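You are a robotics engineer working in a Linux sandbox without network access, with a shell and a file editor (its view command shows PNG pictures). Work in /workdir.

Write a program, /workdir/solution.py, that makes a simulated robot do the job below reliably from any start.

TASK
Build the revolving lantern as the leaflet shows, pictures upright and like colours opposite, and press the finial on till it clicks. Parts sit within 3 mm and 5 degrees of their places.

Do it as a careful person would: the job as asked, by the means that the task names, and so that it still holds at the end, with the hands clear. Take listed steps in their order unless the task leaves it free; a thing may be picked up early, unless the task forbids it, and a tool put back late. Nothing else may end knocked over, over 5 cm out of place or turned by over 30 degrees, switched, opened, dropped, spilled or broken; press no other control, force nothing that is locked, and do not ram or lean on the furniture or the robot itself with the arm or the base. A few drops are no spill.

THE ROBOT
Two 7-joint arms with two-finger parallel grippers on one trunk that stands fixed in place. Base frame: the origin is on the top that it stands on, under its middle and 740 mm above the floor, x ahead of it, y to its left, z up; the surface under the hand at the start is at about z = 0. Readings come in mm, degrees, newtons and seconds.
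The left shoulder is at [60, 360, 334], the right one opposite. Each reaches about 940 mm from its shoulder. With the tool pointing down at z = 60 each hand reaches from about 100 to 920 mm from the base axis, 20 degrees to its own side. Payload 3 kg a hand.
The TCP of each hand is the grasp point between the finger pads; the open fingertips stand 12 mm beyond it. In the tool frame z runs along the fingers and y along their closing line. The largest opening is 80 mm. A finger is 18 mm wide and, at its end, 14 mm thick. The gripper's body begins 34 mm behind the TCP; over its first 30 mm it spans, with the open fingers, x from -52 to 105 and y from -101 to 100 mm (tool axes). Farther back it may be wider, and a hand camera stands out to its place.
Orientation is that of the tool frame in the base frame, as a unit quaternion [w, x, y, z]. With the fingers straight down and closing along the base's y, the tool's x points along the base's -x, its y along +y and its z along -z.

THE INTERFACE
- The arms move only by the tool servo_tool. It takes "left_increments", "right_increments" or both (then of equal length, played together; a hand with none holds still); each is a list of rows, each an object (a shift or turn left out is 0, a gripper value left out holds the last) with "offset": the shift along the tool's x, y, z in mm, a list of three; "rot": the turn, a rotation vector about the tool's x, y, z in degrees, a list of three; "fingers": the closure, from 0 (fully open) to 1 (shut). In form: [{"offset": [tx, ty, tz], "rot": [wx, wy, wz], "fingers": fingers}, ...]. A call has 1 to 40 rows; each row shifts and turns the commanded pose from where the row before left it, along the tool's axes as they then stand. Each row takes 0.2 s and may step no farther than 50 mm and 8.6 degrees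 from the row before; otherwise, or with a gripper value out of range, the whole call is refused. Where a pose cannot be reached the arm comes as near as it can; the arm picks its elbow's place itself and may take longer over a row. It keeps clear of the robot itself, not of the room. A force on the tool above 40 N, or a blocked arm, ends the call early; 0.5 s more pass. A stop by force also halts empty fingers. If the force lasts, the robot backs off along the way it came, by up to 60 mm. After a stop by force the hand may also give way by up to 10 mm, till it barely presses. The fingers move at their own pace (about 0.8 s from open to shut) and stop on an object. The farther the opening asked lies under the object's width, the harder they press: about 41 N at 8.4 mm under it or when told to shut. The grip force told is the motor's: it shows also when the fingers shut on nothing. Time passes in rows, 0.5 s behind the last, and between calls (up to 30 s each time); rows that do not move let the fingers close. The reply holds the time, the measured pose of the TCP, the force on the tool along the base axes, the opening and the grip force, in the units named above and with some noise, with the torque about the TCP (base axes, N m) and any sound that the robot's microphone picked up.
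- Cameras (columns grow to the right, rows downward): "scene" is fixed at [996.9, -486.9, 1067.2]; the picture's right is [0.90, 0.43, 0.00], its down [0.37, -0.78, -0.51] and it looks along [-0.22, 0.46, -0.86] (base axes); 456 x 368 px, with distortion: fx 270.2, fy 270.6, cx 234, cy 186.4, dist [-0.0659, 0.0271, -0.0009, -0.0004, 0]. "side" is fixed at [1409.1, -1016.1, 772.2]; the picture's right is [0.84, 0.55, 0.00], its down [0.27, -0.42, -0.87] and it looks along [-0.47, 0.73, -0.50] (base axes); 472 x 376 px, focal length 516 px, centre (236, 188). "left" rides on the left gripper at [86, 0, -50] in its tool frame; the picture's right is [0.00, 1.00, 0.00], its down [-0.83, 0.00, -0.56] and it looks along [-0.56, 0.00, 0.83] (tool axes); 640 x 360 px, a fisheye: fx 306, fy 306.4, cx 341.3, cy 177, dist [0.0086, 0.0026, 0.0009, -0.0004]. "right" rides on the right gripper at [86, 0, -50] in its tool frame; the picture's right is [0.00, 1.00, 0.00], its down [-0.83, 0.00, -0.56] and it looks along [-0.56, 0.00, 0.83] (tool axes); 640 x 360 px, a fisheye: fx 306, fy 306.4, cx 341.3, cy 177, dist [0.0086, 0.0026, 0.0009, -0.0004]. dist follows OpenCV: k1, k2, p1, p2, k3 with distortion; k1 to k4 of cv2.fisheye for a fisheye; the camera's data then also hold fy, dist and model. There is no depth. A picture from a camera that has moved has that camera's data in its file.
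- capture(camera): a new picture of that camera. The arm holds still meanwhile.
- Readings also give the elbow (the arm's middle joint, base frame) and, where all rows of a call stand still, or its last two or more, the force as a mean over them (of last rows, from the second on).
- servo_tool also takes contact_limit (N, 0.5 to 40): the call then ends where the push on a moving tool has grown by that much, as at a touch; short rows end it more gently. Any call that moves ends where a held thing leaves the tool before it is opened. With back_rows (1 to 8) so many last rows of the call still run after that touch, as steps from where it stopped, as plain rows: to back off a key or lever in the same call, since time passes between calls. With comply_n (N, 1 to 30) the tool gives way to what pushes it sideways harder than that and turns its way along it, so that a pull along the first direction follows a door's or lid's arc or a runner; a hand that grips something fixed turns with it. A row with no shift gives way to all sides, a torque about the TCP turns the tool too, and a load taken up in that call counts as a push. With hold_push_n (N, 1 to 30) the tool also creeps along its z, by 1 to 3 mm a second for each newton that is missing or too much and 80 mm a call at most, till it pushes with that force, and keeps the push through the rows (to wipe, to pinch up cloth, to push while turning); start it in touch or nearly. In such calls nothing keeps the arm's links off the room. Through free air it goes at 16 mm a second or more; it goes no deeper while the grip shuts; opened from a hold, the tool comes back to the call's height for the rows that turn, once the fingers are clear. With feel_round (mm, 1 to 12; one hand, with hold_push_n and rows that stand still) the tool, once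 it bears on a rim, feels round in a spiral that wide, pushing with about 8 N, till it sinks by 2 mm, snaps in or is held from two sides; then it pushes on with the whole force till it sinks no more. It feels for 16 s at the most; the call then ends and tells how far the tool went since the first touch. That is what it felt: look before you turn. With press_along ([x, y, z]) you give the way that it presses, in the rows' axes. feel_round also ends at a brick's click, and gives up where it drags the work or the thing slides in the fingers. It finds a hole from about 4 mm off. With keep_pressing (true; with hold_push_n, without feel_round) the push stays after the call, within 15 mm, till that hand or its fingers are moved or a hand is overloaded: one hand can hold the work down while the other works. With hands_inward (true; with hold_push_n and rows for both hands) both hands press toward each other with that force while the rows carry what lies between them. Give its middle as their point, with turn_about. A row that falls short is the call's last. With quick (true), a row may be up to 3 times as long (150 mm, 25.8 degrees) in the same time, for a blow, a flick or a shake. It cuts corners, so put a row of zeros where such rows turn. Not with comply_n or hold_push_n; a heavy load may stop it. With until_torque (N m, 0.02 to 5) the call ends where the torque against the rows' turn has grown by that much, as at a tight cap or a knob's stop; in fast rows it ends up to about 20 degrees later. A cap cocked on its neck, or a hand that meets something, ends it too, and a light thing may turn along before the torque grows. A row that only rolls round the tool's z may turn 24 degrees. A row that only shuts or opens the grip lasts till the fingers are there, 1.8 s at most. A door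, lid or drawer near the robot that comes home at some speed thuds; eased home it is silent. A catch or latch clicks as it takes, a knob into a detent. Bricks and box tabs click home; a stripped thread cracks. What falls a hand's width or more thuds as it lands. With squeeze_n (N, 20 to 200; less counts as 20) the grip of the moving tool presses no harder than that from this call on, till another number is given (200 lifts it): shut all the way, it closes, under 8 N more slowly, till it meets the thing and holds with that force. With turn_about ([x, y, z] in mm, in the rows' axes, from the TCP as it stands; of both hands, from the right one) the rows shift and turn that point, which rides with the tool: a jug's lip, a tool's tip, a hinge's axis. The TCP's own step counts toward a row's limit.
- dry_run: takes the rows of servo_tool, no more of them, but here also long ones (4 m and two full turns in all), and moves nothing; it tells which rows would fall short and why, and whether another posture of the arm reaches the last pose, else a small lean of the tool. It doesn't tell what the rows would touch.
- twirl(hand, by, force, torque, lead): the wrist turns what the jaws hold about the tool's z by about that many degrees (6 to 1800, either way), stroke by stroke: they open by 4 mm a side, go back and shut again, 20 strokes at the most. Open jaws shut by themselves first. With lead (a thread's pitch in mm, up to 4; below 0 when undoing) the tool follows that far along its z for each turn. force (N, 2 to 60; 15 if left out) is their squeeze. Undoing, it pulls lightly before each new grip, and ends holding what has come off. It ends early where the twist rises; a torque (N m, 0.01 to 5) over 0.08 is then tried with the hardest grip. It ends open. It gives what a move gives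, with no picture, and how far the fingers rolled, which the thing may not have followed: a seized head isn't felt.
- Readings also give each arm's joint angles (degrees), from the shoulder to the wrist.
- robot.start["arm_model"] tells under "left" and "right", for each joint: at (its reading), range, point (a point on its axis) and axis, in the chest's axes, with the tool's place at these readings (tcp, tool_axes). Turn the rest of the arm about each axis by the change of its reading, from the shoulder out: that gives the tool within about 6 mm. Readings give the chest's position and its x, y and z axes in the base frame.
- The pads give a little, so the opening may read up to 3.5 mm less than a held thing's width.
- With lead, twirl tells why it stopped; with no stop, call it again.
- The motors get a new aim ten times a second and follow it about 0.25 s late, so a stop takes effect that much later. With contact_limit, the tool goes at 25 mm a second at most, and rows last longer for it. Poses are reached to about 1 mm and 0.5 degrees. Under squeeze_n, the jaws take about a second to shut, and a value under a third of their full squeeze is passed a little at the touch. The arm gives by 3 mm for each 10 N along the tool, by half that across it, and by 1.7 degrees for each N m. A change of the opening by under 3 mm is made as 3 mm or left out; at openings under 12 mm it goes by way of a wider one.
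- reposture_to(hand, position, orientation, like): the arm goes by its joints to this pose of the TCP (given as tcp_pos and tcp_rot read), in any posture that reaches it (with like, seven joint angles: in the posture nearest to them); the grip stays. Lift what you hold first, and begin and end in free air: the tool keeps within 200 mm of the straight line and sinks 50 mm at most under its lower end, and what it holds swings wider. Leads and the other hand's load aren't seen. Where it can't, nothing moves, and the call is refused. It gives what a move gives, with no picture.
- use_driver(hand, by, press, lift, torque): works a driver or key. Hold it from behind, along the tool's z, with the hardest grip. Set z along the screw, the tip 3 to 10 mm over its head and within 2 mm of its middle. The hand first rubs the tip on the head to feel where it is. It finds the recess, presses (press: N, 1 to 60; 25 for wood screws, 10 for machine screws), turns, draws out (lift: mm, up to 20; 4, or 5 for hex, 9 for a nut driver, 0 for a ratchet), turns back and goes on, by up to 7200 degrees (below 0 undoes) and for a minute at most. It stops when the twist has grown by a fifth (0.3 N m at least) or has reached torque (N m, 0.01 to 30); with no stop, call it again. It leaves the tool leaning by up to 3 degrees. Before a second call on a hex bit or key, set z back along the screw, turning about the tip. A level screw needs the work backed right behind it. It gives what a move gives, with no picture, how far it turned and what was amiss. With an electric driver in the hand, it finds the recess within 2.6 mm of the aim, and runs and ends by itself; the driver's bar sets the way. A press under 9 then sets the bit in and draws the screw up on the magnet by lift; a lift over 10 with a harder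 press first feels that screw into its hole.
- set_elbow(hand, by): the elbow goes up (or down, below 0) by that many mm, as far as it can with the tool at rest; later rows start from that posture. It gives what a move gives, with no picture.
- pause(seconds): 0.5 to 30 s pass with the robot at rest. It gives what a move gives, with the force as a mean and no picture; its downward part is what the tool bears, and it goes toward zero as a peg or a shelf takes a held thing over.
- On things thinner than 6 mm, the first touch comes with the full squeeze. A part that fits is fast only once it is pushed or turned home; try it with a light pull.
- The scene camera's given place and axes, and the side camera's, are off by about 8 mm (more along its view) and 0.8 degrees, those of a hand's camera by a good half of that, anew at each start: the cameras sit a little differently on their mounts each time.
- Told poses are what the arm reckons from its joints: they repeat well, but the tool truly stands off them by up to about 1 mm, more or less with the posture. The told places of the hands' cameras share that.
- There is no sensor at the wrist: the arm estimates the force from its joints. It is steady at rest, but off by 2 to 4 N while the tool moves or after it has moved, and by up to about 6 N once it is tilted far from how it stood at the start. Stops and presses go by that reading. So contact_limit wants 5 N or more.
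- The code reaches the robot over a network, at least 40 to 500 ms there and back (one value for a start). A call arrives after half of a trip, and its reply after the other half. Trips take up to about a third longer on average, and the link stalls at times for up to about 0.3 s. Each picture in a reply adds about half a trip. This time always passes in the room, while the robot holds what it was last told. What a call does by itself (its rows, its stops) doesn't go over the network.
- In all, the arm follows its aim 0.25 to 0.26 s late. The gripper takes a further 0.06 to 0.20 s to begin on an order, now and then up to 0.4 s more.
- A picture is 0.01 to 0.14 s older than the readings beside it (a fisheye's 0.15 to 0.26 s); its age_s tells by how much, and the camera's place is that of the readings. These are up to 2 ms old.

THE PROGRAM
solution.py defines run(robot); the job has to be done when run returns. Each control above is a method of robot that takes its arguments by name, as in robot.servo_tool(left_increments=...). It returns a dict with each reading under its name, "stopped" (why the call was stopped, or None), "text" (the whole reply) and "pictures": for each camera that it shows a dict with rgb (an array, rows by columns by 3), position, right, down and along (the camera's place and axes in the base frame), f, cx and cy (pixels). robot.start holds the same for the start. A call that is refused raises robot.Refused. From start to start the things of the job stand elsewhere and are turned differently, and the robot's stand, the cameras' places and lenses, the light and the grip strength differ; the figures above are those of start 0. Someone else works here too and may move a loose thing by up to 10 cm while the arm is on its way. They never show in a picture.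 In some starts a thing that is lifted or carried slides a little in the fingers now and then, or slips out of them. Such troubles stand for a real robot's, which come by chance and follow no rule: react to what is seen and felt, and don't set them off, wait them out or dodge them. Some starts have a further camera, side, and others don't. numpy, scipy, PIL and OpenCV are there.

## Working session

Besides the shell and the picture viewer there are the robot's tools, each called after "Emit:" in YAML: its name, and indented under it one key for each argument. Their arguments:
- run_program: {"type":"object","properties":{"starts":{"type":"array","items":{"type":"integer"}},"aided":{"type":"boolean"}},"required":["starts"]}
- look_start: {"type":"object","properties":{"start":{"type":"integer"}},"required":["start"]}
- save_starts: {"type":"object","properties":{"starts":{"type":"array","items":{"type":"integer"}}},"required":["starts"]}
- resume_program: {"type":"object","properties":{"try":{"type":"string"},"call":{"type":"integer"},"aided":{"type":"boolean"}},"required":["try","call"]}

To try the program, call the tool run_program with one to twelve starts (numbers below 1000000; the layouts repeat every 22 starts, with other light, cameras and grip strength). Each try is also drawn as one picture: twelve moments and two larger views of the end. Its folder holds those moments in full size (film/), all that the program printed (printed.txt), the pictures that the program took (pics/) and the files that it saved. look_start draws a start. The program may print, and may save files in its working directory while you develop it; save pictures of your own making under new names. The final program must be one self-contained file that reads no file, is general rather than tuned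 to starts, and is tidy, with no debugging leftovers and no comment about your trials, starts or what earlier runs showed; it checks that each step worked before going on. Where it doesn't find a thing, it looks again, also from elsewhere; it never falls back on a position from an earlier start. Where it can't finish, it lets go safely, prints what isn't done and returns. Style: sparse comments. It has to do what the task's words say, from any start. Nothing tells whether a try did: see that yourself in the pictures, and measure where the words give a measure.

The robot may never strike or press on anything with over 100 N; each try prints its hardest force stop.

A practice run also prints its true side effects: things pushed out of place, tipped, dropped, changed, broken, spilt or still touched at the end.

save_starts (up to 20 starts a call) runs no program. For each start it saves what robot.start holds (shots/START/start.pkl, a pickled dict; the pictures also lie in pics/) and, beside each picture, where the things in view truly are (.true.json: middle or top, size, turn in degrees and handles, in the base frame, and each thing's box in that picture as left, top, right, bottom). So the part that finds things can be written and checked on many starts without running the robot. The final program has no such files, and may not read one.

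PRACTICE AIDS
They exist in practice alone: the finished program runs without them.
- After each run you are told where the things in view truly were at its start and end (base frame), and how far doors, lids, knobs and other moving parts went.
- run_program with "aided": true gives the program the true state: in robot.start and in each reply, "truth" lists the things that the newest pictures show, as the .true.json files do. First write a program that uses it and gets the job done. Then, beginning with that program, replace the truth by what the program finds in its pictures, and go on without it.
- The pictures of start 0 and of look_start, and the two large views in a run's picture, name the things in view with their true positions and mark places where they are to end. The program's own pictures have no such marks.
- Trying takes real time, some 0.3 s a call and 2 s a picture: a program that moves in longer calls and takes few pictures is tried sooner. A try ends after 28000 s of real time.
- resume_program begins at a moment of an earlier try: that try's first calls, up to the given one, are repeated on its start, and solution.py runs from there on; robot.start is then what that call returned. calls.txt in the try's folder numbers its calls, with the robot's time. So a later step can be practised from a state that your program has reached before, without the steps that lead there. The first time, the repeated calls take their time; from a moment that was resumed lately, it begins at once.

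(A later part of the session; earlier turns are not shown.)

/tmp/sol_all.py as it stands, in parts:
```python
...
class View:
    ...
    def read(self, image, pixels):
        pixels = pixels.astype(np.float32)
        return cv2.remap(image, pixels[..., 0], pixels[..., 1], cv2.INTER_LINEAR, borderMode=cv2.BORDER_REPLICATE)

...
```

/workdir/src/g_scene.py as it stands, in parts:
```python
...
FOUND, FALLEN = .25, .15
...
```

```bash
cd /workdir; for s in 0 1 3 4 5 6 8 10; do echo "### $s"; grep -nE "SALV|TROUBLE|FOUND|INSPECT|OUTLET|HANDOVER|JOB (post|panel)|RAKE|STROKE|DRAG|Traceback" runs/074_start$s/log.txt | cut -c1-170 | sed -E 's/ +/ /g'; done
```

```text
### 0
75:RAKE finial 0.051783542551849394 ('right', 'post#0') 0
96:STROKE 0.21641663532983102 0.14490846971329574 [ 927.7 -156.36 2.5 ] [-42.43 -42.43 0. ]
131:NOTE FOUND finial [ 869. -208. 10.] z [-0.57 0.72 -0.39] y [-0.78 -0.62 -0. ] None
552:JOB post#3 left 2 0.91 tilt -5
576:TROUBLE the post slipped out of the fingers
599:NOTE FOUND post#3 [793. 291. 73.] z [0.01 0.01 1. ] y [-0.98 0.19 0.01] post stand
602:JOB post#0 left 1 0.91 tilt 10
622:TROUBLE the post was dropped on purpose
707:NOTE FOUND post#0 [732. 105. 151.] z [0.01 0.02 1. ] y [-0.89 0.46 0. ] None
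### 1
417:JOB post#0 left 2 0.57 tilt 35
449:TROUBLE the post was dropped on purpose
536:NOTE FOUND post#0 [743. -59. 26.] z [ 0.99 -0.11 0. ] y [ 0.11 0.99 -0. ] None
538:SALVAGE post#0 0.707 ('left', 30, 0, array([ -8., 0., 105., 156., 0., 90.]))
597: INSPECT 0.75 [ 1.1 -0.1 -0.8 0.4 0.2 0. ]
598:OUTLET left post stand 0.94
676:TROUBLE the post does not show in its place
701:NOTE FOUND post#0 [735. 184. 74.] z [ 0. -0. 1.] y [-1. 0.01 0. ] post stand
704:JOB post#3 left 1 0.79 tilt -10
722:TROUBLE the post slipped out of the fingers
744:NOTE FOUND post#3 [737. 305. 74.] z [0. 0. 1.] y [-1. 0.01 0. ] post stand
747:JOB post#3 left 0 0.81 tilt 10
770:TROUBLE the post was dropped on purpose
852:NOTE FOUND post#3 [656. 87. 10.] z [1. 0.03 0.01] y [-0.03 1. -0. ] None
854:SALVAGE post#3 0.338 ('right', 30, 0, array([ -6., 0., 105., 127., 0., 127.]))
910: INSPECT 0.79 [ 0. -0.2 1.3 0.7 0.1 -0.8]
911:OUTLET right base 0.43
999:JOB post#0 left 1 0.8 tilt 15
1024:TROUBLE the post slipped out of the fingers
1101:NOTE FOUND post#0 [752. 180. 175.] z [0.01 0. 1. ] y [-1. 0.01 0.01] None
### 3
410:DRAG post stand post#0 left [36. 2. 0.] 0.584 0.0 0.93
439:JOB post#2 left 0 0.96 tilt 5
460:TROUBLE the post was dropped on purpose
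537:NOTE FOUND post#2 [698. 135. 8.] z [-0.29 -0.96 0. ] y [ 0.96 -0.29 0. ] None
539:SALVAGE post#2 0.304 ('left', 30, 0, array([ -8., 0., 105., -0., 120., -0.]))
587: INSPECT 0.84 [ 1.6 0. 1.2 0.3 -0.1 -0.2]
588:OUTLET left base 0.41
670:JOB post#0 left 1 0.93 tilt 5
695:TROUBLE the post was dropped on purpose
770:NOTE FOUND post#0 [512. 67. 8.] z [-0.43 0.9 0.01] y [-0.9 -0.43 -0. ] None
772:SALVAGE post#0 0 None
774:JOB post#1 left 2 0.85 tilt 0
798:TROUBLE the post was dropped on purpose
882:NOTE FOUND post#1 [ 678. -212. 7.] z [ 0.23 -0.97 0.01] y [0.97 0.23 0. ] None
884:SALVAGE post#0 0 None
885:SALVAGE post#1 0 None
887:JOB post#3 left 0 0.84 tilt -5
913:TROUBLE the post was dropped on purpose
996:NOTE FOUND post#3 [689. 127. 66.] z [-0.01 -0. 1. ] y [0.18 0.98 0. ] None
998:SALVAGE post#0 0 None
999:SALVAGE post#1 0 None
1000:SALVAGE post#3 0.821 ('left', 30, 0, array([ 0., 0., 113., -98., -98., -45.]))
1052: INSPECT 0.58 [ 1.6 0.2 -0.5 -2.2 0.2 -1.7]
1053:OUTLET left post stand 0.93
1433:TROUBLE the post does not go into its place
1473: INSPECT 0.56 [-0. 0.2 -1.3 -0.4 -7.3 -0.2]
1474:OUTLET left base 0.43
1815:TROUBLE the post does not go into its place
1858: INSPECT 0.57 [ 1.4 -0.3 0.5 1.8 3.1 2. ]
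1859:OUTLET left post stand 0.48
1942:SALVAGE post#0 0 None
1943:SALVAGE post#1 0 None
1945:JOB post#3 left 0 0.88 tilt -5
2043:SALVAGE post#0 0 None
2044:SALVAGE post#1 0 None
2045:RAKE post#0 0.5073985147042622 ('left', 'post#3') 10
2064:STROKE 0.520873930257489 0.5099977249614627 [493.29 48.31 2.5 ] [28.28 28.28 0. ]
2146:NOTE FOUND post#0 [535. 84. 11.] z [ 0.59 -0.81 0. ] y [ 0.81 0.59 -0. ] None
2224:SALVAGE post#0 0.083 ('left', 30, 0, array([ -7., 0., 85., -0., 100., -0.]))
2278: INSPECT 0.74 [-0.2 -0.1 3. 0.4 -0.3 0.1]
2279:OUTLET left post stand 0.0
2280:HANDOVER 0.724 [ 0. 0. 113. -174. -0. 47.]
2336: INSPECT 0.73 [-0.3 -0. -1.5 0.1 0.9 -0.3]
2337:OUTLET right post stand 0.73
2419:SALVAGE post#1 0 None
2421:JOB post#0 left 1 0.94 tilt 0
2520:SALVAGE post#1 0 None
2521:TROUBLE the post#1 is hemmed in
2524:SALVAGE post#1 0 None
2525:TROUBLE the post#1 is hemmed in
2528:SALVAGE post#1 0 None
2529:TROUBLE the post#1 is hemmed in
2532:SALVAGE post#1 0 None
2533:TROUBLE the post#1 is hemmed in
2536:SALVAGE post#1 0 None
2537:TROUBLE the post#1 is hemmed in
2540:SALVAGE post#1 0 None
2541:TROUBLE the post#1 is hemmed in
2544:SALVAGE post#1 0 None
2545:TROUBLE the post#1 is hemmed in
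2548:SALVAGE post#1 0 None
2549:TROUBLE the post#1 is hemmed in
### 4
409:JOB post#2 left 3 0.87 tilt 15
508:JOB post#1 left 1 0.77 tilt 0
612:JOB post#0 left 0 0.76 tilt 5
715:JOB post#3 left 2 0.88 tilt -5
818:DRAG panel stand panel#1 left [24. 3. -0.] 0.13 0.0 0.95
879:JOB panel#0 left 3 0.29 tilt -25
915:TROUBLE the panel was dropped on purpose
1379:NOTE FOUND panel#0 [766. 100. 20.] z [ 0.6 -0.78 -0.18] y [ 0.25 -0.03 0.97] None
1381:SALVAGE panel#0 0.03 ('left', 80, 45, array([-49., -0., 84., 127., 0., 127.]))
1406:TROUBLE the panel was missed
1866:NOTE FOUND panel#0 [783. 111. 17.] z [ 0.69 -0.7 -0.15] y [ 0.2 -0.02 0.98] None
1868:SALVAGE panel#0 0.02 ('left', 80, 60, array([-49., 0., 85., 0., 90., -0.]))
1893:TROUBLE the panel was missed
2356:NOTE FOUND panel#0 [798. 127. 15.] z [ 0.77 -0.62 -0.16] y [ 0.19 -0.01 0.98] None
2358:SALVAGE panel#0 0 None
2360:JOB panel#3 left 2 0.65 tilt 15
2400:TROUBLE the panel was dropped on purpose
2864:NOTE FOUND panel#3 [752. 227. 24.] z [0.8 0.59 0.03] y [ 0.02 -0.07 1. ] None
2866:SALVAGE panel#0 0 None
2867:SALVAGE panel#3 0 None
2869:JOB panel#1 left 2 0.92 tilt 0
2907:TROUBLE the panel was dropped on purpose
3382:NOTE FOUND panel#1 [810. 344. 132.] z [0. 0. 1.] y [-0.99 -0.14 0. ] None
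### 5
77:RAKE finial 0.11105378871723721 ('right', 'post#0') 2
98:STROKE 0.1709596004514897 0.14821511407387883 [873.85 -17.18 2.5 ] [-38.64 -10.35 0. ]
134:NOTE FOUND finial [819. -41. 10.] z [ 0.89 -0.42 -0.19] y [ 0.43 0.9 -0.01] None
322:TROUBLE the finial slipped out of the fingers
349:NOTE FOUND finial [842. 8. 10.] z [ 0.01 -0.94 -0.33] y [1. 0.01 0. ] None
893:JOB post#0 right 3 0.81 tilt 30
919:TROUBLE the post was dropped on purpose
1003:NOTE FOUND post#0 [ 764. -174. 24.] z [0.3 0.95 0.07] y [-0.95 0.3 -0. ] None
1005:SALVAGE post#0 0.151 ('right', 30, 0, array([ -7., 0., 85., 138., 0., 116.]))
1059: INSPECT 0.75 [ 0.2 0. -0.2 -0.5 -1.7 -0.1]
1060:OUTLET right base 0.14
1146:JOB post#3 left 1 0.9 tilt -5
1169:TROUBLE the post slipped out of the fingers
1190:NOTE FOUND post#3 [749. 242. 73.] z [0.01 0.01 1. ] y [-0.99 0.12 0. ] post stand
1193:JOB post#3 left 1 0.93 tilt 5
1216:TROUBLE the post was dropped on purpose
1295:NOTE FOUND post#3 [537. 136. 11.] z [0.85 0.52 0.01] y [-0.52 0.85 0. ] None
1297:SALVAGE post#3 0 None
1299:JOB post#1 left 0 0.63 tilt -5
1323:TROUBLE the post was dropped on purpose
1398:NOTE FOUND post#1 [764. -31. 25.] z [-0.23 0.97 0.01] y [-0.97 -0.23 0. ] None
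1400:SALVAGE post#1 0.296 ('left', 30, 0, array([ -8., 0., 105., 147., 0., 103.]))
1453: INSPECT 0.71 [-0.8 0.1 0.5 0.2 1.8 -0.1]
1454:OUTLET left post stand 0.72
1640:SALVAGE post#3 0 None
1642:JOB post#2 left 2 0.83 tilt 15
1668:TROUBLE the post was dropped on purpose
1744:NOTE FOUND post#2 [682. 170. 7.] z [0.26 0.97 0.02] y [-0.97 0.26 0. ] None
1746:SALVAGE post#2 0 None
1747:SALVAGE post#3 0 None
1749:JOB post#1 left 1 0.89 tilt 5
1841:SALVAGE post#2 0 None
1842:SALVAGE post#3 0 None
1843:RAKE post#2 0.1472684829063858 ('left', 'post#1') 7
1861:TROUBLE the post slipped out of the fingers
1889:NOTE FOUND post#1 [655. -17. 73.] z [0. 0. 1.] y [-0.16 0.99 0. ] base
1891:SALVAGE post#2 0 None
1892:SALVAGE post#3 0 None
1893:RAKE post#2 0.1196955510149167 ('left', 'post#1') 7
1913:STROKE 0.15602288890299149 0.12521570845428237 [682.47 236.13 2.5 ] [ -0. -40. 0.]
1917:TROUBLE the post slipped out of the fingers
1992:NOTE FOUND post#1 [671. -85. 25.] z [-0.26 0.96 0. ] y [-0.96 -0.26 -0. ] None
1994:SALVAGE post#1 0 None
1995:SALVAGE post#2 0 None
1996:SALVAGE post#3 0 None
1997:TROUBLE the post#1 is hemmed in
2000:SALVAGE post#1 0 None
2001:SALVAGE post#2 0 None
2002:SALVAGE post#3 0 None
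2003:TROUBLE the post#1 is hemmed in
2006:SALVAGE post#1 0 None
2007:SALVAGE post#2 0 None
2008:SALVAGE post#3 0 None
2009:TROUBLE the post#1 is hemmed in
2012:SALVAGE post#1 0 None
2013:SALVAGE post#2 0 None
2014:SALVAGE post#3 0 None
2015:TROUBLE the post#1 is hemmed in
2018:SALVAGE post#1 0 None
2019:SALVAGE post#2 0 None
2020:SALVAGE post#3 0 None
2021:TROUBLE the post#1 is hemmed in
2024:SALVAGE post#1 0 None
2025:SALVAGE post#2 0 None
2026:SALVAGE post#3 0 None
2027:TROUBLE the post#1 is hemmed in
### 6
184:TROUBLE the finial slipped out of the fingers
204:NOTE FOUND finial [791. -17. 10.] z [ 0.68 -0.64 -0.35] y [0.69 0.73 0. ] None
308:TROUBLE the finial slipped out of the fingers
344:NOTE FOUND finial [603. -45. 10.] z [-0.11 0.92 -0.39] y [-0.99 -0.13 -0. ] None
443:TROUBLE the finial has been shifted
539:TROUBLE the finial has been shifted
766:TROUBLE the base is not where it was
787:NOTE FOUND base [562. 59. 9.] z [-0. 0. 1.] y [-0.88 0.47 -0. ] None
1151:JOB post#0 left 2 0.73 tilt 15
1254:JOB post#3 left 0 0.75 tilt -10
1357:JOB post#2 left 3 0.57 tilt -25
1459:JOB post#1 left 1 0.82 tilt -15
1562:JOB panel#0 left 3 0.58 tilt 0
1602:TROUBLE the panel was dropped on purpose
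2043:NOTE FOUND panel#0 [814. 301. 54.] z [-0. 0. 1.] y [ 0.75 -0.66 0. ] None
2045:SALVAGE panel#0 0.918 ('left', 32, 0, array([ 30., -0., 100., -0., -180., -0.]))
2071:TROUBLE the panel slipped out of the fingers
2530:NOTE FOUND panel#0 [864. 266. 1.] z [ 0.69 0.72 -0.01] y [-0. -0.01 -1. ] None
2532:SALVAGE panel#0 0 None
2534:JOB panel#3 left 0 0.76 tilt 10
2570:TROUBLE the panel was dropped on purpose
2661:NOTE FOUND panel#3 [748. 438. 62.] z [0.06 0.01 1. ] y [-0.98 -0.16 0.06] panel stand
2663:SALVAGE panel#0 0 None
2665:JOB panel#3 left 0 0.68 tilt -5
2780:SALVAGE panel#0 0 None
2782:JOB panel#2 left 3 0.92 tilt 0
2822:TROUBLE the panel was dropped on purpose
3150:NOTE FOUND panel#2 [656. 165. 12.] z [0.55 0.81 0.2 ] y [ 0.12 0.17 -0.98] None
3152:SALVAGE panel#0 0 None
3153:SALVAGE panel#2 0.041 ('left', 80, 60, array([ 52., 0., 85., -156., -0., 90.]))
3180:TROUBLE the panel was missed
3508:NOTE FOUND panel#2 [631. 169. 4.] z [0.51 0.86 0.01] y [ 0.01 0.01 -1. ] None
3510:SALVAGE panel#0 0 None
3511:SALVAGE panel#2 0 None
3513:JOB panel#1 left 2 0.73 tilt 30
3548:TROUBLE the panel was dropped on purpose
3784:NOTE FOUND panel#1 [752. 342. 19.] z [-1. -0.02 -0. ] y [-0. 0.02 1. ] None
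3786:SALVAGE panel#0 0 None
3787:SALVAGE panel#1 0.037 ('left', 80, 60, array([ 51., 0., 25., -110., -0., 143.]))
3850: INSPECT 0.79 [ 6.6 0.9 3. 2.9 -14.4 0.5]
3851:OUTLET left panel stand 0.0
3852:HANDOVER 0.931 [ 0. 0. 102. 0. 165. -0.]
3904: INSPECT 0.82 [ 0.1 -0.1 -0.4 -0.5 0.6 -1. ]
3905:OUTLET right base 0.92
3986:SALVAGE panel#0 0 None
3987:SALVAGE panel#2 0 None
3988:RAKE panel#0 0 None None
### 8
603:TROUBLE the drum does not sit right
702:DRAG post stand post#0 left [ 15. -37. -0.] 0.169 0.0 0.32
735:JOB post#0 left 1 0.89 tilt 10
759:TROUBLE the post was dropped on purpose
846:NOTE FOUND post#0 [546. 166. 8.] z [0.76 0.65 0. ] y [-0.65 0.76 -0. ] None
848:SALVAGE post#0 0 None
850:JOB post#3 left 2 0.77 tilt 30
872:TROUBLE the post was dropped on purpose
952:NOTE FOUND post#3 [756. 430. 16.] z [-0.07 -0.97 0.23] y [ 1. -0.08 0. ] None
954:SALVAGE post#0 0 None
955:SALVAGE post#3 0.239 ('left', 30, 0, array([ -8., 0., 105., -0., 120., -0.]))
1013: INSPECT 0.84 [ 3.9 -0.1 -2. -0.2 -2.9 0.1]
1014:OUTLET left base 0.42
1094:SALVAGE post#0 0 None
1096:JOB post#1 left 1 0.78 tilt 20
1123:TROUBLE the post was dropped on purpose
1200:NOTE FOUND post#1 [726. 136. 9.] z [-0.7 0.71 0.01] y [-0.71 -0.7 0. ] None
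1202:SALVAGE post#0 0 None
1203:SALVAGE post#1 0.042 ('left', 30, 0, array([ -8., 0., 85., -0., 110., -0.]))
1257: INSPECT 0.8 [-0.2 0.3 0.4 0.5 -1.3 0. ]
1258:OUTLET left post stand 0.0
1259:HANDOVER 0.47 [ 0. 0. 113. -169. -0. 62.]
1316: INSPECT 0.74 [0.7 0.3 0.1 0.4 0.1 0.3]
1317:OUTLET right base 0.49
1397:SALVAGE post#0 0 None
1399:JOB post#2 left 0 0.93 tilt 5
1427:TROUBLE the post was dropped on purpose
1496:NOTE FOUND post#2 [637. 240. 16.] z [-0.45 -0.88 0.12] y [ 0.89 -0.46 0. ] None
1498:SALVAGE post#0 0 None
1499:SALVAGE post#2 0.001 ('left', 30, 0, array([ -7., 0., 105., -0., 100., -0.]))
1549: INSPECT 0.73 [ 1.2 -0.2 1.7 1. 1.7 -0.1]
1550:OUTLET left post stand 0.0
1551:HANDOVER 0.462 [ 0. 0. 113. -174. -0. 47.]
1607: INSPECT 0.78 [ 1. 0. 0.9 0.3 -0.8 0.1]
1608:OUTLET right base 0.48
1692:SALVAGE post#0 0 None
1693:RAKE post#0 0 None None
### 10
75:RAKE finial 0.16619741702421226 ('right', 'post#0') 3
96:STROKE 0.22550052366021847 0.21693121974699234 [ 922.62 -236.21 2.5 ] [-24.15 -6.47 0. ]
128:NOTE FOUND finial [ 878. -244. 10.] z [ 0.48 0.82 -0.31] y [-0.86 0.51 0. ] None
546:DRAG post stand post#3 left [36. -4. 0.] 0.601 0.0 0.67
578:JOB post#0 left 3 0.92 tilt 5
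672:JOB post#3 left 1 0.93 tilt 0
772:JOB post#1 left 0 0.95 tilt 5
875:JOB post#2 left 2 0.96 tilt 5
981:DRAG panel stand panel#2 left [-23. -5. -0.] 0.375 0.001 0.97
1040:JOB panel#0 left 3 0.67 tilt 15
1076:TROUBLE the panel was dropped on purpose
1519:NOTE FOUND panel#0 [825. 215. 54.] z [-0.02 -0. 1. ] y [0.99 0.16 0.02] None
1521:SALVAGE panel#0 0.877 ('left', 32, 0, array([-30., 0., 100., 180., 0., 0.]))
1586: INSPECT 0.95 [-0.2 -0. -0.9 0.1 -0.5 0.3]
1587:OUTLET left base 0.97
1668:JOB panel#3 left 1 0.72 tilt 10
1708:TROUBLE the panel was dropped on purpose
1995:NOTE FOUND panel#3 [651. -51. 63.] z [ 0.53 -0.85 -0. ] y [ 0.8 0.5 -0.33] None
1997:SALVAGE panel#3 0.643 ('right', 32, 0, array([ 0., 0., 103., 0., 150., -0.]))
2067: INSPECT 0.91 [ 1. 0.1 0.6 0. -1.1 -0.1]
2068:OUTLET right base 0.96
2152:JOB panel#1 left 3 0.86 tilt 0
2186:TROUBLE the panel could not be reached
2234:NOTE FOUND panel#1 [813. 436. 62.] z [-0.06 -0.01 1. ] y [-0.97 -0.22 -0.06] panel stand
2237:JOB panel#1 left 3 0.95 tilt 0
2273:TROUBLE the panel was dropped on purpose
2510:NOTE FOUND panel#1 [762. 19. 14.] z [-0.41 -0.91 0.1 ] y [0.21 0.01 0.98] None
2512:SALVAGE panel#1 0 None
2514:JOB panel#2 left 2 0.69 tilt 25
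2546:TROUBLE the panel slipped out of the fingers
2591:NOTE FOUND panel#2 [777. 426. 63.] z [-0.02 -0. 1. ] y [-0.97 -0.22 -0.02] panel stand
2593:SALVAGE panel#1 0 None
2595:JOB panel#2 left 2 0.55 tilt 25
2634:TROUBLE the panel was dropped on purpose
2876:NOTE FOUND panel#2 [927. 48. 2.] z [0.81 0.59 0.01] y [ 0. -0.02 1. ] None
2878:SALVAGE panel#1 0 None
2879:SALVAGE panel#2 0 None
2880:TROUBLE the panel#1 is hemmed in
2883:SALVAGE panel#1 0 None
2884:SALVAGE panel#2 0 None
2885:TROUBLE the panel#1 is hemmed in
2888:SALVAGE panel#1 0 None
2889:SALVAGE panel#2 0 None
2890:TROUBLE the panel#1 is hemmed in
2893:SALVAGE panel#1 0 None
2894:SALVAGE panel#2 0 None
2895:TROUBLE the panel#1 is hemmed in
```

```bash
cd /workdir; for x in 0:576 1:722 1:1024 5:1169 5:1861 5:1917 6:2071 10:2546; do s=${x%:*}; n=${x#*:}; echo "### $x"; sed -n "$((n-6)),$((n))p" runs/074_start$s/log.txt | cut -c1-200 | sed -E 's/ +/ /g'; done; cat runs/074_start0/printed.txt | tail -3
```

```text
### 0:576
 fit 244 post v[52] share 0.00 d[ 0. 0. -0. 0. -0. -0.] at [791.57 289.63 6.82] yaw 79.4 lean 0.0
 [248 420.4] servo l p[790.9 289.8 145.9] F[-2.8 0.1 0.5] M[-0.06 -0.19 0. ] g30.1 
 [249 422.3] servo l {'contact_limit': 8} p[791.2 290.3 117.4] F[-1.4 -0.7 -0.9] M[-0.06 -0.1 0. ] g30.1 
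 [250 423.6] servo l p[791.2 290.2 117.4] F[-1.7 -1.5 1.3] M[ 0.02 -0.12 -0.02] g16.0 
 [251 425.4] servo l p[791.4 290.7 142.4] F[-1.6 0.8 1.3] M[-0.33 -0.23 -0.14] g9.1 
 [252 426.7] servo l p[792.3 291.1 177.4] F[-2.1 -1.5 -0.1] M[ 0.12 -0.01 -0.03] g6.7 
TROUBLE the post slipped out of the fingers
### 1:722
 fit 306 post v[62] share 0.92 d[-0. 0. 0. -0.07 0.05 -0. ] at [736.4 304.34 7.54] yaw 89.2 lean 0.1
 [309 462.1] servo l p[735.9 304.2 146.7] F[-2. -0.1 0.3] M[-0.25 -0.09 0.24] g30.2 
 [310 463.8] servo l {'contact_limit': 8} p[736.3 304.4 119.3] F[-1.5 0.1 1.9] M[-0.07 -0.01 0.14] g30.2 
 [311 464.8] servo l p[736.3 304.5 119.3] F[-1.8 0. 1.4] M[-0.19 -0.09 0.2 ] g16.0 
 [312 466.3] servo l p[736.5 304.5 143.8] F[-2.2 -0.2 -0.3] M[-0.2 -0.03 0.08] g16.0 
 [313 467.4] servo l p[736.3 304.5 178.8] F[-1.2 -0.3 0.3] M[-0.26 0.06 0.04] g0.0 stopped in row 3 (left hand): the held thing left the tool; the commanded p 
TROUBLE the post slipped out of the fingers
### 1:1024
 [435 649.2] servo l {'contact_limit': 8} p[734.4 184.4 119.1] F[-0.6 -0.6 0.1] M[-0.12 0.12 0.07] g30.0 
 [436 650.2] servo l p[734.5 184.5 119.3] F[-0.5 -0.4 0.5] M[-0.17 0.17 0.06] g16.0 
 [437 651.7] servo l p[734.5 184.4 144.5] F[-0.6 -0.7 0.3] M[-0.09 0.12 -0.2 ] g16.0 
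 [438 652.9] servo l p[734.4 184.7 179.6] F[-0.8 -0.6 -0.7] M[-0.12 0.08 -0.01] g16.0 
ROUTE left 25 3
 [439 654.7] repos l p[752.4 180.7 221.1] F[-1.1 0.2 0.1] M[-0.22 0.05 -0.18] g0.0 stopped (left hand): the held thing left the tool; the commanded pose is no 
TROUBLE the post slipped out of the fingers
### 5:1169
 fit 636 post v[77] share 0.94 d[ 0. -0.01 0. 0.09 0.03 -0.01] at [749.12 241.25 6.69] yaw 83.5 lean 0.1
 [399 750.6] servo l p[749.2 241.8 144.8] F[-1.5 0.6 0.7] M[-0.02 -0.15 0.03] g30.1 
 [400 752.6] servo l {'contact_limit': 8} p[749. 241.1 117.7] F[-0.5 -0.2 1.8] M[ 0.04 -0.08 -0.03] g30.1 
 [401 754.1] servo l p[749. 241.2 117.9] F[-0.3 -0.3 1.8] M[ 0.05 -0.07 -0.04] g16.1 
 [402 756.0] servo l p[749.3 240.4 142.7] F[-0.9 0.8 -0.5] M[-0.13 0. -0.14] g16.1 
 [403 757.6] servo l p[748.9 241.1 177.8] F[0. 0. 0.1] M[ 0.11 -0.08 0.03] g0.0 stopped in row 3 (left hand): the held thing left the tool; the commanded p 
TROUBLE the post slipped out of the fingers
### 5:1861
 fit 975 base v[135] share 0.90 d[ 0.45 -4.17 -0. -0. -0. 0.06] at [715.39 -61.25 -0.45] yaw 9.2 lean 0.0
 fit 976 post v[135] share 0.87 d[ 0.06 0.02 0. -0.24 -0.05 -0.2 ] at [654.58 -17.36 6.55] yaw 99.0 lean 0.2
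 [664 1192.3] servo l p[654.2 -17.3 146.9] F[-0.5 0.6 0. ] M[-0.03 -0.03 -0.06] g29.9 
 [665 1194.4] servo l {'contact_limit': 8} p[654. -17.6 117.9] F[-1.4 -0.6 0.1] M[ 0.06 -0.18 -0.08] g29.9 
 [666 1195.8] servo l p[653.9 -17.7 118.1] F[-1.2 -0.7 0.8] M[ 0.02 -0.13 -0.12] g16.1 
 [667 1197.7] servo l p[653.9 -17.8 143. ] F[-1. -0.8 -0.6] M[ 0.06 0.02 -0.16] g6.8 
TROUBLE the post slipped out of the fingers
### 5:1917
 [691 1237.1] servo l p[654.5 -16.1 143. ] F[-1.6 1.5 -2. ] M[-0.12 -0.14 0.02] g16.1 
 [692 1238.5] servo l p[654.9 -15.6 177.9] F[-2.1 0. -1.2] M[ 0.02 -0.22 -0.03] g9.0 
STROKE 0.15602288890299149 0.12521570845428237 [682.47 236.13 2.5 ] [ -0. -40. 0.]
ROUTE left 25 3
 [693 1239.6] repos l p[655. -15.8 177.7] F[-1.7 0.3 -1.4] M[ 0. -0.17 -0.02] g0.0 stopped (left hand): the held thing left the tool; the commanded pose is no EXTRA {'heard': 'thud'}
NOTE posture [ 0. 2. -1. -19. -9. 26. -16.]
TROUBLE the post slipped out of the fingers
### 6:2071
 fit 1373 panel v[105] share 0.88 d[-0.94 1.74 0.14 -3.78 1.59 0.02] at [817.79 301.44 -0.34] yaw -131.2 lean 2.1
 [520 883.1] servo l p[793.3 278. 127.2] F[-3.9 3.5 -0.5] M[-0.35 -0.49 -0.13] g31.9 
 [521 884.9] servo l {'contact_limit': 8} p[794.7 279.2 98.4] F[-2. 2.1 1. ] M[-0.14 -0.37 -0.03] g31.9 
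 [522 886.1] servo l p[794.7 279.2 98.4] F[-2. 2.1 1.1] M[-0.14 -0.37 -0.03] g4.0 
 [523 887.8] servo l p[794.4 279.2 123.5] F[-2.5 1.5 2.2] M[-0.17 -0.33 0. ] g4.0 
 [524 889.3] servo l p[793.7 279.3 194.7] F[-2.5 1.3 0. ] M[-0.16 -0.37 0.11] g0.0 stopped in row 5 (left hand): the held thing left the tool; the commanded p 
TROUBLE the panel slipped out of the fingers
### 10:2546
 [659 1215.8] servo l p[777.3 428.9 138.2] F[-0.6 0.1 0.1] M[ 0.01 -0.21 0.2 ] g15.0 
 [660 1217.8] servo l {'contact_limit': 8} p[777.5 428. 110.4] F[-0.1 0.4 0.4] M[-0.03 -0.13 0.19] g15.0 
 [661 1218.7] servo l p[777.4 428.2 110.4] F[0.1 1.1 0.6] M[-0.19 -0.01 0.07] g15.0 
 [662 1219.8] servo l p[777.3 428.2 110.5] F[0. 1.1 0.8] M[-0.18 0.01 0.08] g4.0 
 [663 1221.5] servo l p[776.8 428.8 135.7] F[ 0.8 0.4 -0.5] M[-0.02 -0.04 -0.07] g4.0 
 [664 1222.8] servo l p[776.7 428.5 170.1] F[0.4 0. 0.6] M[-0.06 -0.15 -0.04] g0.0 stopped in row 3 (left hand): the held thing left the tool; the commanded p 
TROUBLE the panel slipped out of the fingers
Not finished, since the post is nowhere to be seen. Not built in: post, panel, frame, roof, finial.
```

```bash
cd /workdir; for f in runs/0{4,5,6,7}*/log.txt; do python - $f <<'E'
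import sys,re
L=open(sys.argv[1]).read().splitlines()
for i,l in enumerate(L):
    if l.startswith('TROUBLE') and 'slipped' in l:
        calls=[x for x in L[max(0,i-40):i] if x.startswith('  [')]
        c=calls[-1]; p=re.search(r'p\[(.*?)\]',c)[1].split()
        nxt=next((x for x in L[i+1:] if re.match('JOB|TROUBLE|SALV|NOTE FOUND|RSS|==',x)),'')
        print(sys.argv[1].split('/')[1],l.split()[2],c.split()[2],[round(float(x)) for x in p],'->',re.sub(' +',' ',nxt[:60]))
E
done; ls runs/0{4,5,6,7}*/log.txt | wc -l
```

```text
047_start55 finial repos [762, -176, 144] -> JOB finial right 0 0.61 tilt 65
048_start59 finial repos [786, -119, 107] -> JOB light left 0 0.15 tilt -20
048_start67 panel repos [804, 66, 307] -> 
048_start77 post servo [769, 234, 177] -> JOB post#2 left 0 0.82 tilt 0
059_start86 roof servo [754, -188, 75] -> JOB roof right 0 0.89 tilt 10
060_start117 light servo [852, 162, 82] -> JOB light left 0 0.29 tilt -20
062_start122 roof repos [770, -185, 109] -> JOB roof right 0 0.97 tilt 0
063_start131 panel repos [737, 150, 300] -> RSS 291 cpu 252
063_start134 panel repos [670, -41, 273] -> JOB panel#3 left 0 0.74 tilt 0
063_start135 post servo [759, 171, 177] -> JOB post#1 left 1 0.65 tilt 5
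063_start135 finial servo [760, -217, 74] -> JOB finial right 0 0.35 tilt 65
063_start136 panel servo [742, 307, 169] -> RSS 288 cpu 195
063_start137 post servo [742, 162, 178] -> JOB post#1 left 0 0.9 tilt 5
073_start131 panel servo [742, 398, 170] -> NOTE FOUND panel#3 [737. 397. 62.] z [-0.1 0.01 1. ] y 
074_start0 post servo [792, 291, 177] -> NOTE FOUND post#3 [793. 291. 73.] z [0.01 0.01 1. ] y [-0.
074_start1 post servo [736, 304, 179] -> NOTE FOUND post#3 [737. 305. 74.] z [0. 0. 1.] y [-1. 0.
074_start1 post repos [752, 181, 221] -> NOTE FOUND post#0 [752. 180. 175.] z [0.01 0. 1. ] y [-1.
074_start10 panel servo [777, 428, 170] -> NOTE FOUND panel#2 [777. 426. 63.] z [-0.02 -0. 1. ] y 
074_start5 finial repos [831, -34, 127] -> NOTE FOUND finial [842. 8. 10.] z [ 0.01 -0.94 -0.33] y [
074_start5 post servo [749, 241, 178] -> NOTE FOUND post#3 [749. 242. 73.] z [0.01 0.01 1. ] y [-0.
074_start5 post servo [654, -18, 143] -> NOTE FOUND post#1 [655. -17. 73.] z [0. 0. 1.] y [-0.16 0.
074_start5 post repos [655, -16, 178] -> NOTE FOUND post#1 [671. -85. 25.] z [-0.26 0.96 0. ] y [
074_start6 finial servo [758, -37, 20] -> NOTE FOUND finial [791. -17. 10.] z [ 0.68 -0.64 -0.35] y [
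074_start6 finial repos [781, -9, 68] -> NOTE FOUND finial [603. -45. 10.] z [-0.11 0.92 -0.39] y [
074_start6 panel servo [794, 279, 195] -> NOTE FOUND panel#0 [864. 266. 1.] z [ 0.69 0.72 -0.01] y 
96
```

```bash
cd /workdir; sed -n '1381,1406p;1868,1893p' runs/074_start4/log.txt | cut -c1-190 | sed -E 's/ +/ /g' | grep -v "^ fit.*share 0.[0-4]"; sed -n '3153,3180p' runs/074_start6/log.txt | cut -c1-190 | sed -E 's/ +/ /g' | grep -E "^ \[|view|SALV"
```

```text
SALVAGE panel#0 0.03 ('left', 80, 45, array([-49., -0., 84., 127., 0., 127.]))
 [390 678.4] servo l p[719.7 480.3 379.8] F[-1.4 -0.5 -0.5] M[ 0.13 -0.15 -0.17] g79.9 
ROUTE left 25 2
 [391 681.4] repos l p[768.4 166. 186.1] F[-0.8 -1. 1.3] M[ 0.01 -0.01 -0.04] g79.9 
 [392 682.7] repos l p[743.1 44.8 92.4] F[-0.2 -0.5 0.4] M[ 0.21 -0.08 -0.08] g79.9 
 [393 683.8] pause l p[743. 44. 92.6] F[ 0.2 -0.7 1.1] M[0.13 0.1 0.04] g79.9 
 view 86 left
 fit 872 panel v[86] share 0.72 d[-0.88 0.16 -0.65 0.64 -0.51 0.3 ] at [733.45 142.83 27.89] yaw 39.8 lean 99.5
 fit 873 panel v[86] share 0.55 d[ 1.67 -0. -0.5 -1.47 -0.15 -0.24] at [733.92 140.56 29.51] yaw 39.5 lean 98.6
 fit 874 panel v[86] share 0.74 d[-2.16 0.26 0.42 2.53 -1.19 0.7 ] at [733.32 144.03 27.19] yaw 39.8 lean 100.0
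 fit 877 panel v[86] share 0.73 d[-3.18 0.61 1. 0.61 0.72 0.18] at [733.24 145.06 26.51] yaw 39.8 lean 100.4
 fit 878 panel v[86] share 0.75 d[-1.49 0.65 0.21 -0.86 1.67 -0.17] at [733.38 143.54 27.39] yaw 39.7 lean 99.7
 fit 880 panel v[86] share 0.70 d[ 0.43 0.32 -0.39 -1.95 2.84 -0.7 ] at [733.71 141.95 28.27] yaw 39.5 lean 98.8
 fit 884 panel v[86] share 0.62 d[ 0.58 0.14 -0.84 2.21 -2.65 0.88] at [733.57 141.41 29.17] yaw 39.9 lean 99.4
 fit 886 panel v[86] share 0.73 d[-1.4 0.07 -0.56 4.73 -2.6 1.2 ] at [733.35 143.39 27.63] yaw 39.8 lean 99.8
 [395 686.3] servo l p[758.4 53.5 64.7] F[ 0.3 -1.4 1.3] M[ 0.27 0.06 -0.09] g79.9 
 [396 688.2] servo l {'contact_limit': 8} p[772.6 62.2 42.1] F[ 0.3 -2.2 4.1] M[0.03 0.15 0. ] g79.7 
 [397 690.4] servo l p[773.2 61.5 40.9] F[-1.5 -2.1 0.5] M[ 0.17 -0.15 -0.24] g0.0 
TROUBLE the panel was missed
SALVAGE panel#0 0.02 ('left', 80, 60, array([-49., 0., 85., 0., 90., -0.]))
 [431 809.3] servo l p[720.2 480. 380.1] F[-1.4 0. -0.2] M[ 0.05 -0.23 -0.14] g80.0 
ROUTE left 25 1
 [432 811.3] repos l p[799.1 292.1 234.2] F[-1. -1. 0.7] M[0.2 0.04 0.02] g80.0 
 [433 813.2] repos l p[776.3 61.4 87.1] F[-0.7 -1.5 -0.5] M[ 0.32 -0.18 -0.04] g80.0 
 [434 814.4] pause l p[776.4 61.9 87.2] F[-1.2 -0.7 0. ] M[ 0.21 -0.18 -0.05] g80.0 
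 view 94 left
 fit 1304 panel v[94] share 0.91 d[-0.06 0.18 -0.86 -0.43 -0.4 -0.07] at [745.05 149.61 24.22] yaw 45.6 lean 98.9
 fit 1305 panel v[94] share 0.68 d[ 0.33 -0.87 -1.05 -3.48 0.95 -0.09] at [744.44 149.04 26.76] yaw 46.1 lean 99.3
 fit 1306 panel v[94] share 0.95 d[-0.26 1.23 0.46 2.04 -1.56 0.35] at [745.5 149.56 23.07] yaw 45.7 lean 98.8
 fit 1307 panel v[94] share 0.56 d[ 0.98 -1.77 -0.63 -4.16 0.84 -0.67] at [744.18 148.48 26.9 ] yaw 45.5 lean 96.5
 fit 1308 panel v[94] share 0.70 d[-1.65 1.86 0.17 4.44 -0.62 0.64] at [745.8 150.44 21.28] yaw 45.9 lean 99.6
 fit 1309 panel v[94] share 0.93 d[-0.4 1.76 1.24 0.59 -0.43 -0.04] at [745.69 149.88 21.65] yaw 45.6 lean 98.1
 fit 1310 panel v[94] share 0.94 d[-0.1 0.93 -0.12 -1.57 1.36 -0.42] at [745.36 149.83 22.91] yaw 45.6 lean 98.4
 fit 1311 panel v[94] share 0.70 d[-2.1 2.5 0.33 3.05 0.9 0.15] at [746.2 150.93 19.52] yaw 45.6 lean 99.3
 fit 1312 panel v[94] share 0.89 d[ 0.13 0.06 -1.46 -2.95 4.03 -0.74] at [744.97 149.62 24.3 ] yaw 45.6 lean 98.8
 fit 1313 panel v[94] share 0.69 d[-3.04 3.12 0.65 5.25 1.34 0.25] at [746.6 151.42 18.06] yaw 45.6 lean 99.8
 fit 1314 panel v[94] share 0.62 d[ 1.17 -1.41 -0.74 -2.56 -1.9 0.66] at [744.02 148.18 28.87] yaw 46.5 lean 99.6
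 fit 1316 panel v[94] share 0.70 d[ 0.44 -0.47 -0.74 0.47 -1.8 0.5 ] at [744.65 149.07 26.89] yaw 46.0 lean 99.9
 fit 1318 panel v[94] share 0.96 d[ 0. 0.66 -0.28 3.92 -2.62 0.65] at [745.19 149.47 24.28] yaw 45.7 lean 99.1
 [436 816.9] servo l p[786.4 69.3 56.3] F[-1. -2.3 1.6] M[ 0.19 -0.13 -0.09] g80.0 
 [437 819.0] servo l {'contact_limit': 8} p[795.3 76. 32.4] F[-0.3 -2.3 2.1] M[ 0.18 -0.31 0.09] g80.0 stopped in row 6 (left hand): the force on the tool changed by as much as w 
 [438 820.7] servo l p[795.3 76. 32.3] F[-0.1 -2.2 1.7] M[ 0.2 -0.33 0.08] g0.0 
TROUBLE the panel was missed
SALVAGE panel#2 0.041 ('left', 80, 60, array([ 52., 0., 85., -156., -0., 90.]))
 [673 1226.6] servo l p[719.8 479.9 380.1] F[-3.6 3.1 2.9] M[-0.37 -0.6 -0.13] g80.0 
 [674 1228.7] repos l p[744.7 401.4 310.7] F[-1.5 0.5 2.4] M[ 0. -0.32 0.09] g80.0 
 [675 1230.7] repos l p[751.4 319.2 237.5] F[-2.4 4.2 2.1] M[-0.31 -0.47 0.03] g80.0 
 [676 1232.8] repos l p[738.6 237.2 163.1] F[-2.3 1.8 2.4] M[-0.16 -0.51 0.12] g80.0 
 [677 1234.8] repos l p[707.3 159.9 88.1] F[-3.2 3.1 -1.4] M[-0.15 -0.29 0.11] g80.0 
 [678 1236.0] pause l p[707.3 160. 88. ] F[-3.4 3. -1.5] M[-0.14 -0.3 0.1 ] g80.0 
 view 134 left
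 [680 1238.0] servo l p[693.6 161.7 57.1] F[-4. 1.4 1.8] M[-0.06 -0.63 -0.02] g80.0 
 [681 1240.0] servo l {'contact_limit': 8} p[683.5 161.4 32.9] F[-4.4 3.4 2.7] M[-0.05 -0.68 0.23] g79.6 
 [682 1241.4] servo l p[683. 161. 32.] F[-2.1 2. 2.3] M[-0.14 -0.39 0.02] g0.0 
```

```bash
cd /workdir/dev; wc -l x9*.py x1[0-4].py; cat x12.py x13.py | cut -c1-220 | head -90; cat res.py; for r in 064 065 066 067 068 069 070 071; do echo $r; ls ../runs/${r}_start2 | tr '\n' ' '; echo; done
```

```text
   67 x9.py
    1 x9a.py
    1 x9b.py
   27 x10.py
   46 x11.py
   23 x12.py
   34 x13.py
   19 x14.py
  218 total
def truth(b, hand, word='lantern panel', near=None):
    r = b.robot.capture(camera=hand); NCALL[0] += 1
    return [(t['name'][:12], t['centre'], t.get('turn'), t.get('tilt')) for t in r.get('truth') or [] if (word in t['name'] and t['centre'][0] < 700) or 'base' in t['name']]
def run(robot):
    b = Builder(robot); restore(b, BLOB); name = 'panel#1'
    try:
        T = b.scene.poses[name]; c = apply(T, middle_of('panel')); best = (0,)
        for hand in HANDS:
            tools = np.array([tool_pose(np.r_[c[:2], 17], h) for h in range(0, 360, 15)])
            s, q = rate(b.arms[hand], tools, [HOVER * UP], 70, b.obstacles([name]), b.joints(hand))
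            s2 = s * np.roll(s, 2) * np.roll(s, 4); k = s2.argmax(); print(hand, s.round(1))
            if s2[k] > best[0]: best = (s2[k], hand, tools[k], q[k])
        _, hand, tool, q = best
        b.fingers(hand, 70); b.approach(hand, q); print(truth(b, hand))
        b.glide(hand, moved(tool, 6 * UP), 40); b.glide(hand, moved(tool, -6 * UP), 10, contact_limit=5)
        print('down', b.tool(hand)[:3, 3], b.force(hand))
        for shift, turn in (((25, 0, 0), 0), ((0, 0, 0), -25), ((0, 25, 0), -25)):
            G = b.tool(hand); G2 = moved(G, shift); G2[:3, :3] = pose(yaw=turn)[:3, :3] @ G[:3, :3]
            b.glide(hand, G2, 20, hold_push_n=6)
            print(shift, turn, b.tool(hand)[:3, 3], round(yaw_of(b.tool(hand))), b.force(hand), truth(b, hand))
        b.nudge(hand, 60 * UP, 60); print(truth(b, hand))
    except Exception: print(traceback.format_exc()[-600:])
    finally: dump()
def truth(b, hand, word='lantern panel'):
    r = b.robot.capture(camera=hand); NCALL[0] += 1
    return [(t['name'][:12], t['centre'], t.get('yaw'), t.get('tilt')) for t in r.get('truth') or [] if (word in t['name'] and t['centre'][0] < 700) or 'base' in t['name']]
def run(robot):
    b = Builder(robot); restore(b, BLOB); name = 'panel#1'
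    try:
        hand = 'left'; 
        H = b.scene.poses['base'] @ pose(-70, -35, 0, -90); L = 109
        goal = H @ pose(y=-L / 2 - 7, z=2, roll=90) @ pose(z=-54.5)
        b.scene.poses[name] = pose(547, -128, 2, -57, 0, 90) @ pose(z=-54.5)
        b.scene.poses[name] = pose(559, -127, 2, -80, 0, 90) @ pose(z=-54.5); b.obstacles = lambda but=(), scene=None: b.scene.solids(but) + [TABLE]
        best = (0,)
        for hand in HANDS:
            tools = np.array([H @ pose(y=-L + 24 - 22, z=17 + 9 * abs(np.sin(np.radians(t))), roll=5) @ tool_pose((0, 0, 0), 0, t, s) for t in (0, 15, -15) for s in (0, 180)])
            ways = [HOVER * UP] + [H[:3, :3] @ [0, 30 + L - L * np.cos(a), L * np.sin(a)] for a in np.radians([0, 30, 60, 95])]
            s, q = rate(b.arms[hand], tools, ways, 50, b.obstacles([name]), b.joints(hand)); print(hand, s.round(2)); s[2:] *= .6; k = s.argmax()
            if s[k] > best[0]: best = (s[k], hand, tools[k], q[k])
        _, hand, tool, q = best
        b.fingers(hand, 50); b.approach(hand, q); print(hand, truth(b, hand))
        b.glide(hand, moved(tool, 5 * UP), 40); b.glide(hand, moved(tool, -6 * UP), 8, contact_limit=5)
        print('down', (inv(H) @ b.tool(hand))[:3, 3], b.force(hand))
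        start = moved(b.tool(hand), .5 * UP); b.glide(hand, start, 10)
        def at(deg):
            a = np.radians(deg); R = L - 2.5 * ramp(deg, 50, 75)
            return moved(start, H[:3, :3] @ [0, 22 + 3 + 8 * ramp(deg, 0, 50) + L - R * np.cos(a), R * np.sin(a)])
        b.glide(hand, at(0), 15); print(0, b.force(hand), truth(b, hand))
        for deg in range(5, 96, 5):
            b.glide(hand, at(deg), 20)
            if deg in (5, 15, 30, 50, 70, 85, 95): print(deg, b.force(hand), truth(b, hand))
        b.nudge(hand, 4 * UP, 20); print('up', truth(b, hand))
        b.nudge(hand, -22 * H[:3, 1], 40); b.nudge(hand, -22 * UP, 30, contact_limit=6); b.fingers(hand, 0); print(b.gap(hand), truth(b, hand))
        b.nudge(hand, 40 * UP, 30); print(b.gap(hand), truth(b, hand))
    except Exception: print(traceback.format_exc()[-600:])
    finally: dump()
# usage: res.py RUN TAG xfile [call]  -> solution.py that restores the checkpoint
import sys,pickle,zlib,base64,build,glob
run,tag,x=sys.argv[1:4]
d,sc,n=pickle.load(open(f'/workdir/runs/{run}/cp_{tag}.pkl','rb'))
if len(sys.argv)>4: n=int(sys.argv[4])
blob=base64.b64encode(zlib.compress(pickle.dumps((d,sc,n)))).decode()
open('/workdir/solution.py','w').write(build.text(sorted(glob.glob('/workdir/src/[a-x]_*.py'))+['/workdir/dev/hooks.py']+['/workdir/dev/'+f for f in x.split(',')])+f'\nBLOB = {blob!r}\n')
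print('try',run,'call',n)
064
calls.txt film film.png fits.pkl log.txt pics printed.txt solution.py text.txt 
065
calls.txt cp_laid.pkl film film.png fits.pkl log.txt pics printed.txt solution.py text.txt 
066
calls.txt film film.png fits.pkl log.txt pics printed.txt solution.py text.txt 
067
calls.txt film film.png fits.pkl log.txt pics printed.txt solution.py text.txt 
068
calls.txt cp_ready.pkl film film.png fits.pkl log.txt printed.txt solution.py text.txt 
069
calls.txt film film.png fits.pkl log.txt pics printed.txt solution.py text.txt 
070
calls.txt film film.png fits.pkl log.txt pics printed.txt solution.py text.txt 
071
calls.txt film film.png fits.pkl log.txt pics printed.txt solution.py text.txt 
```

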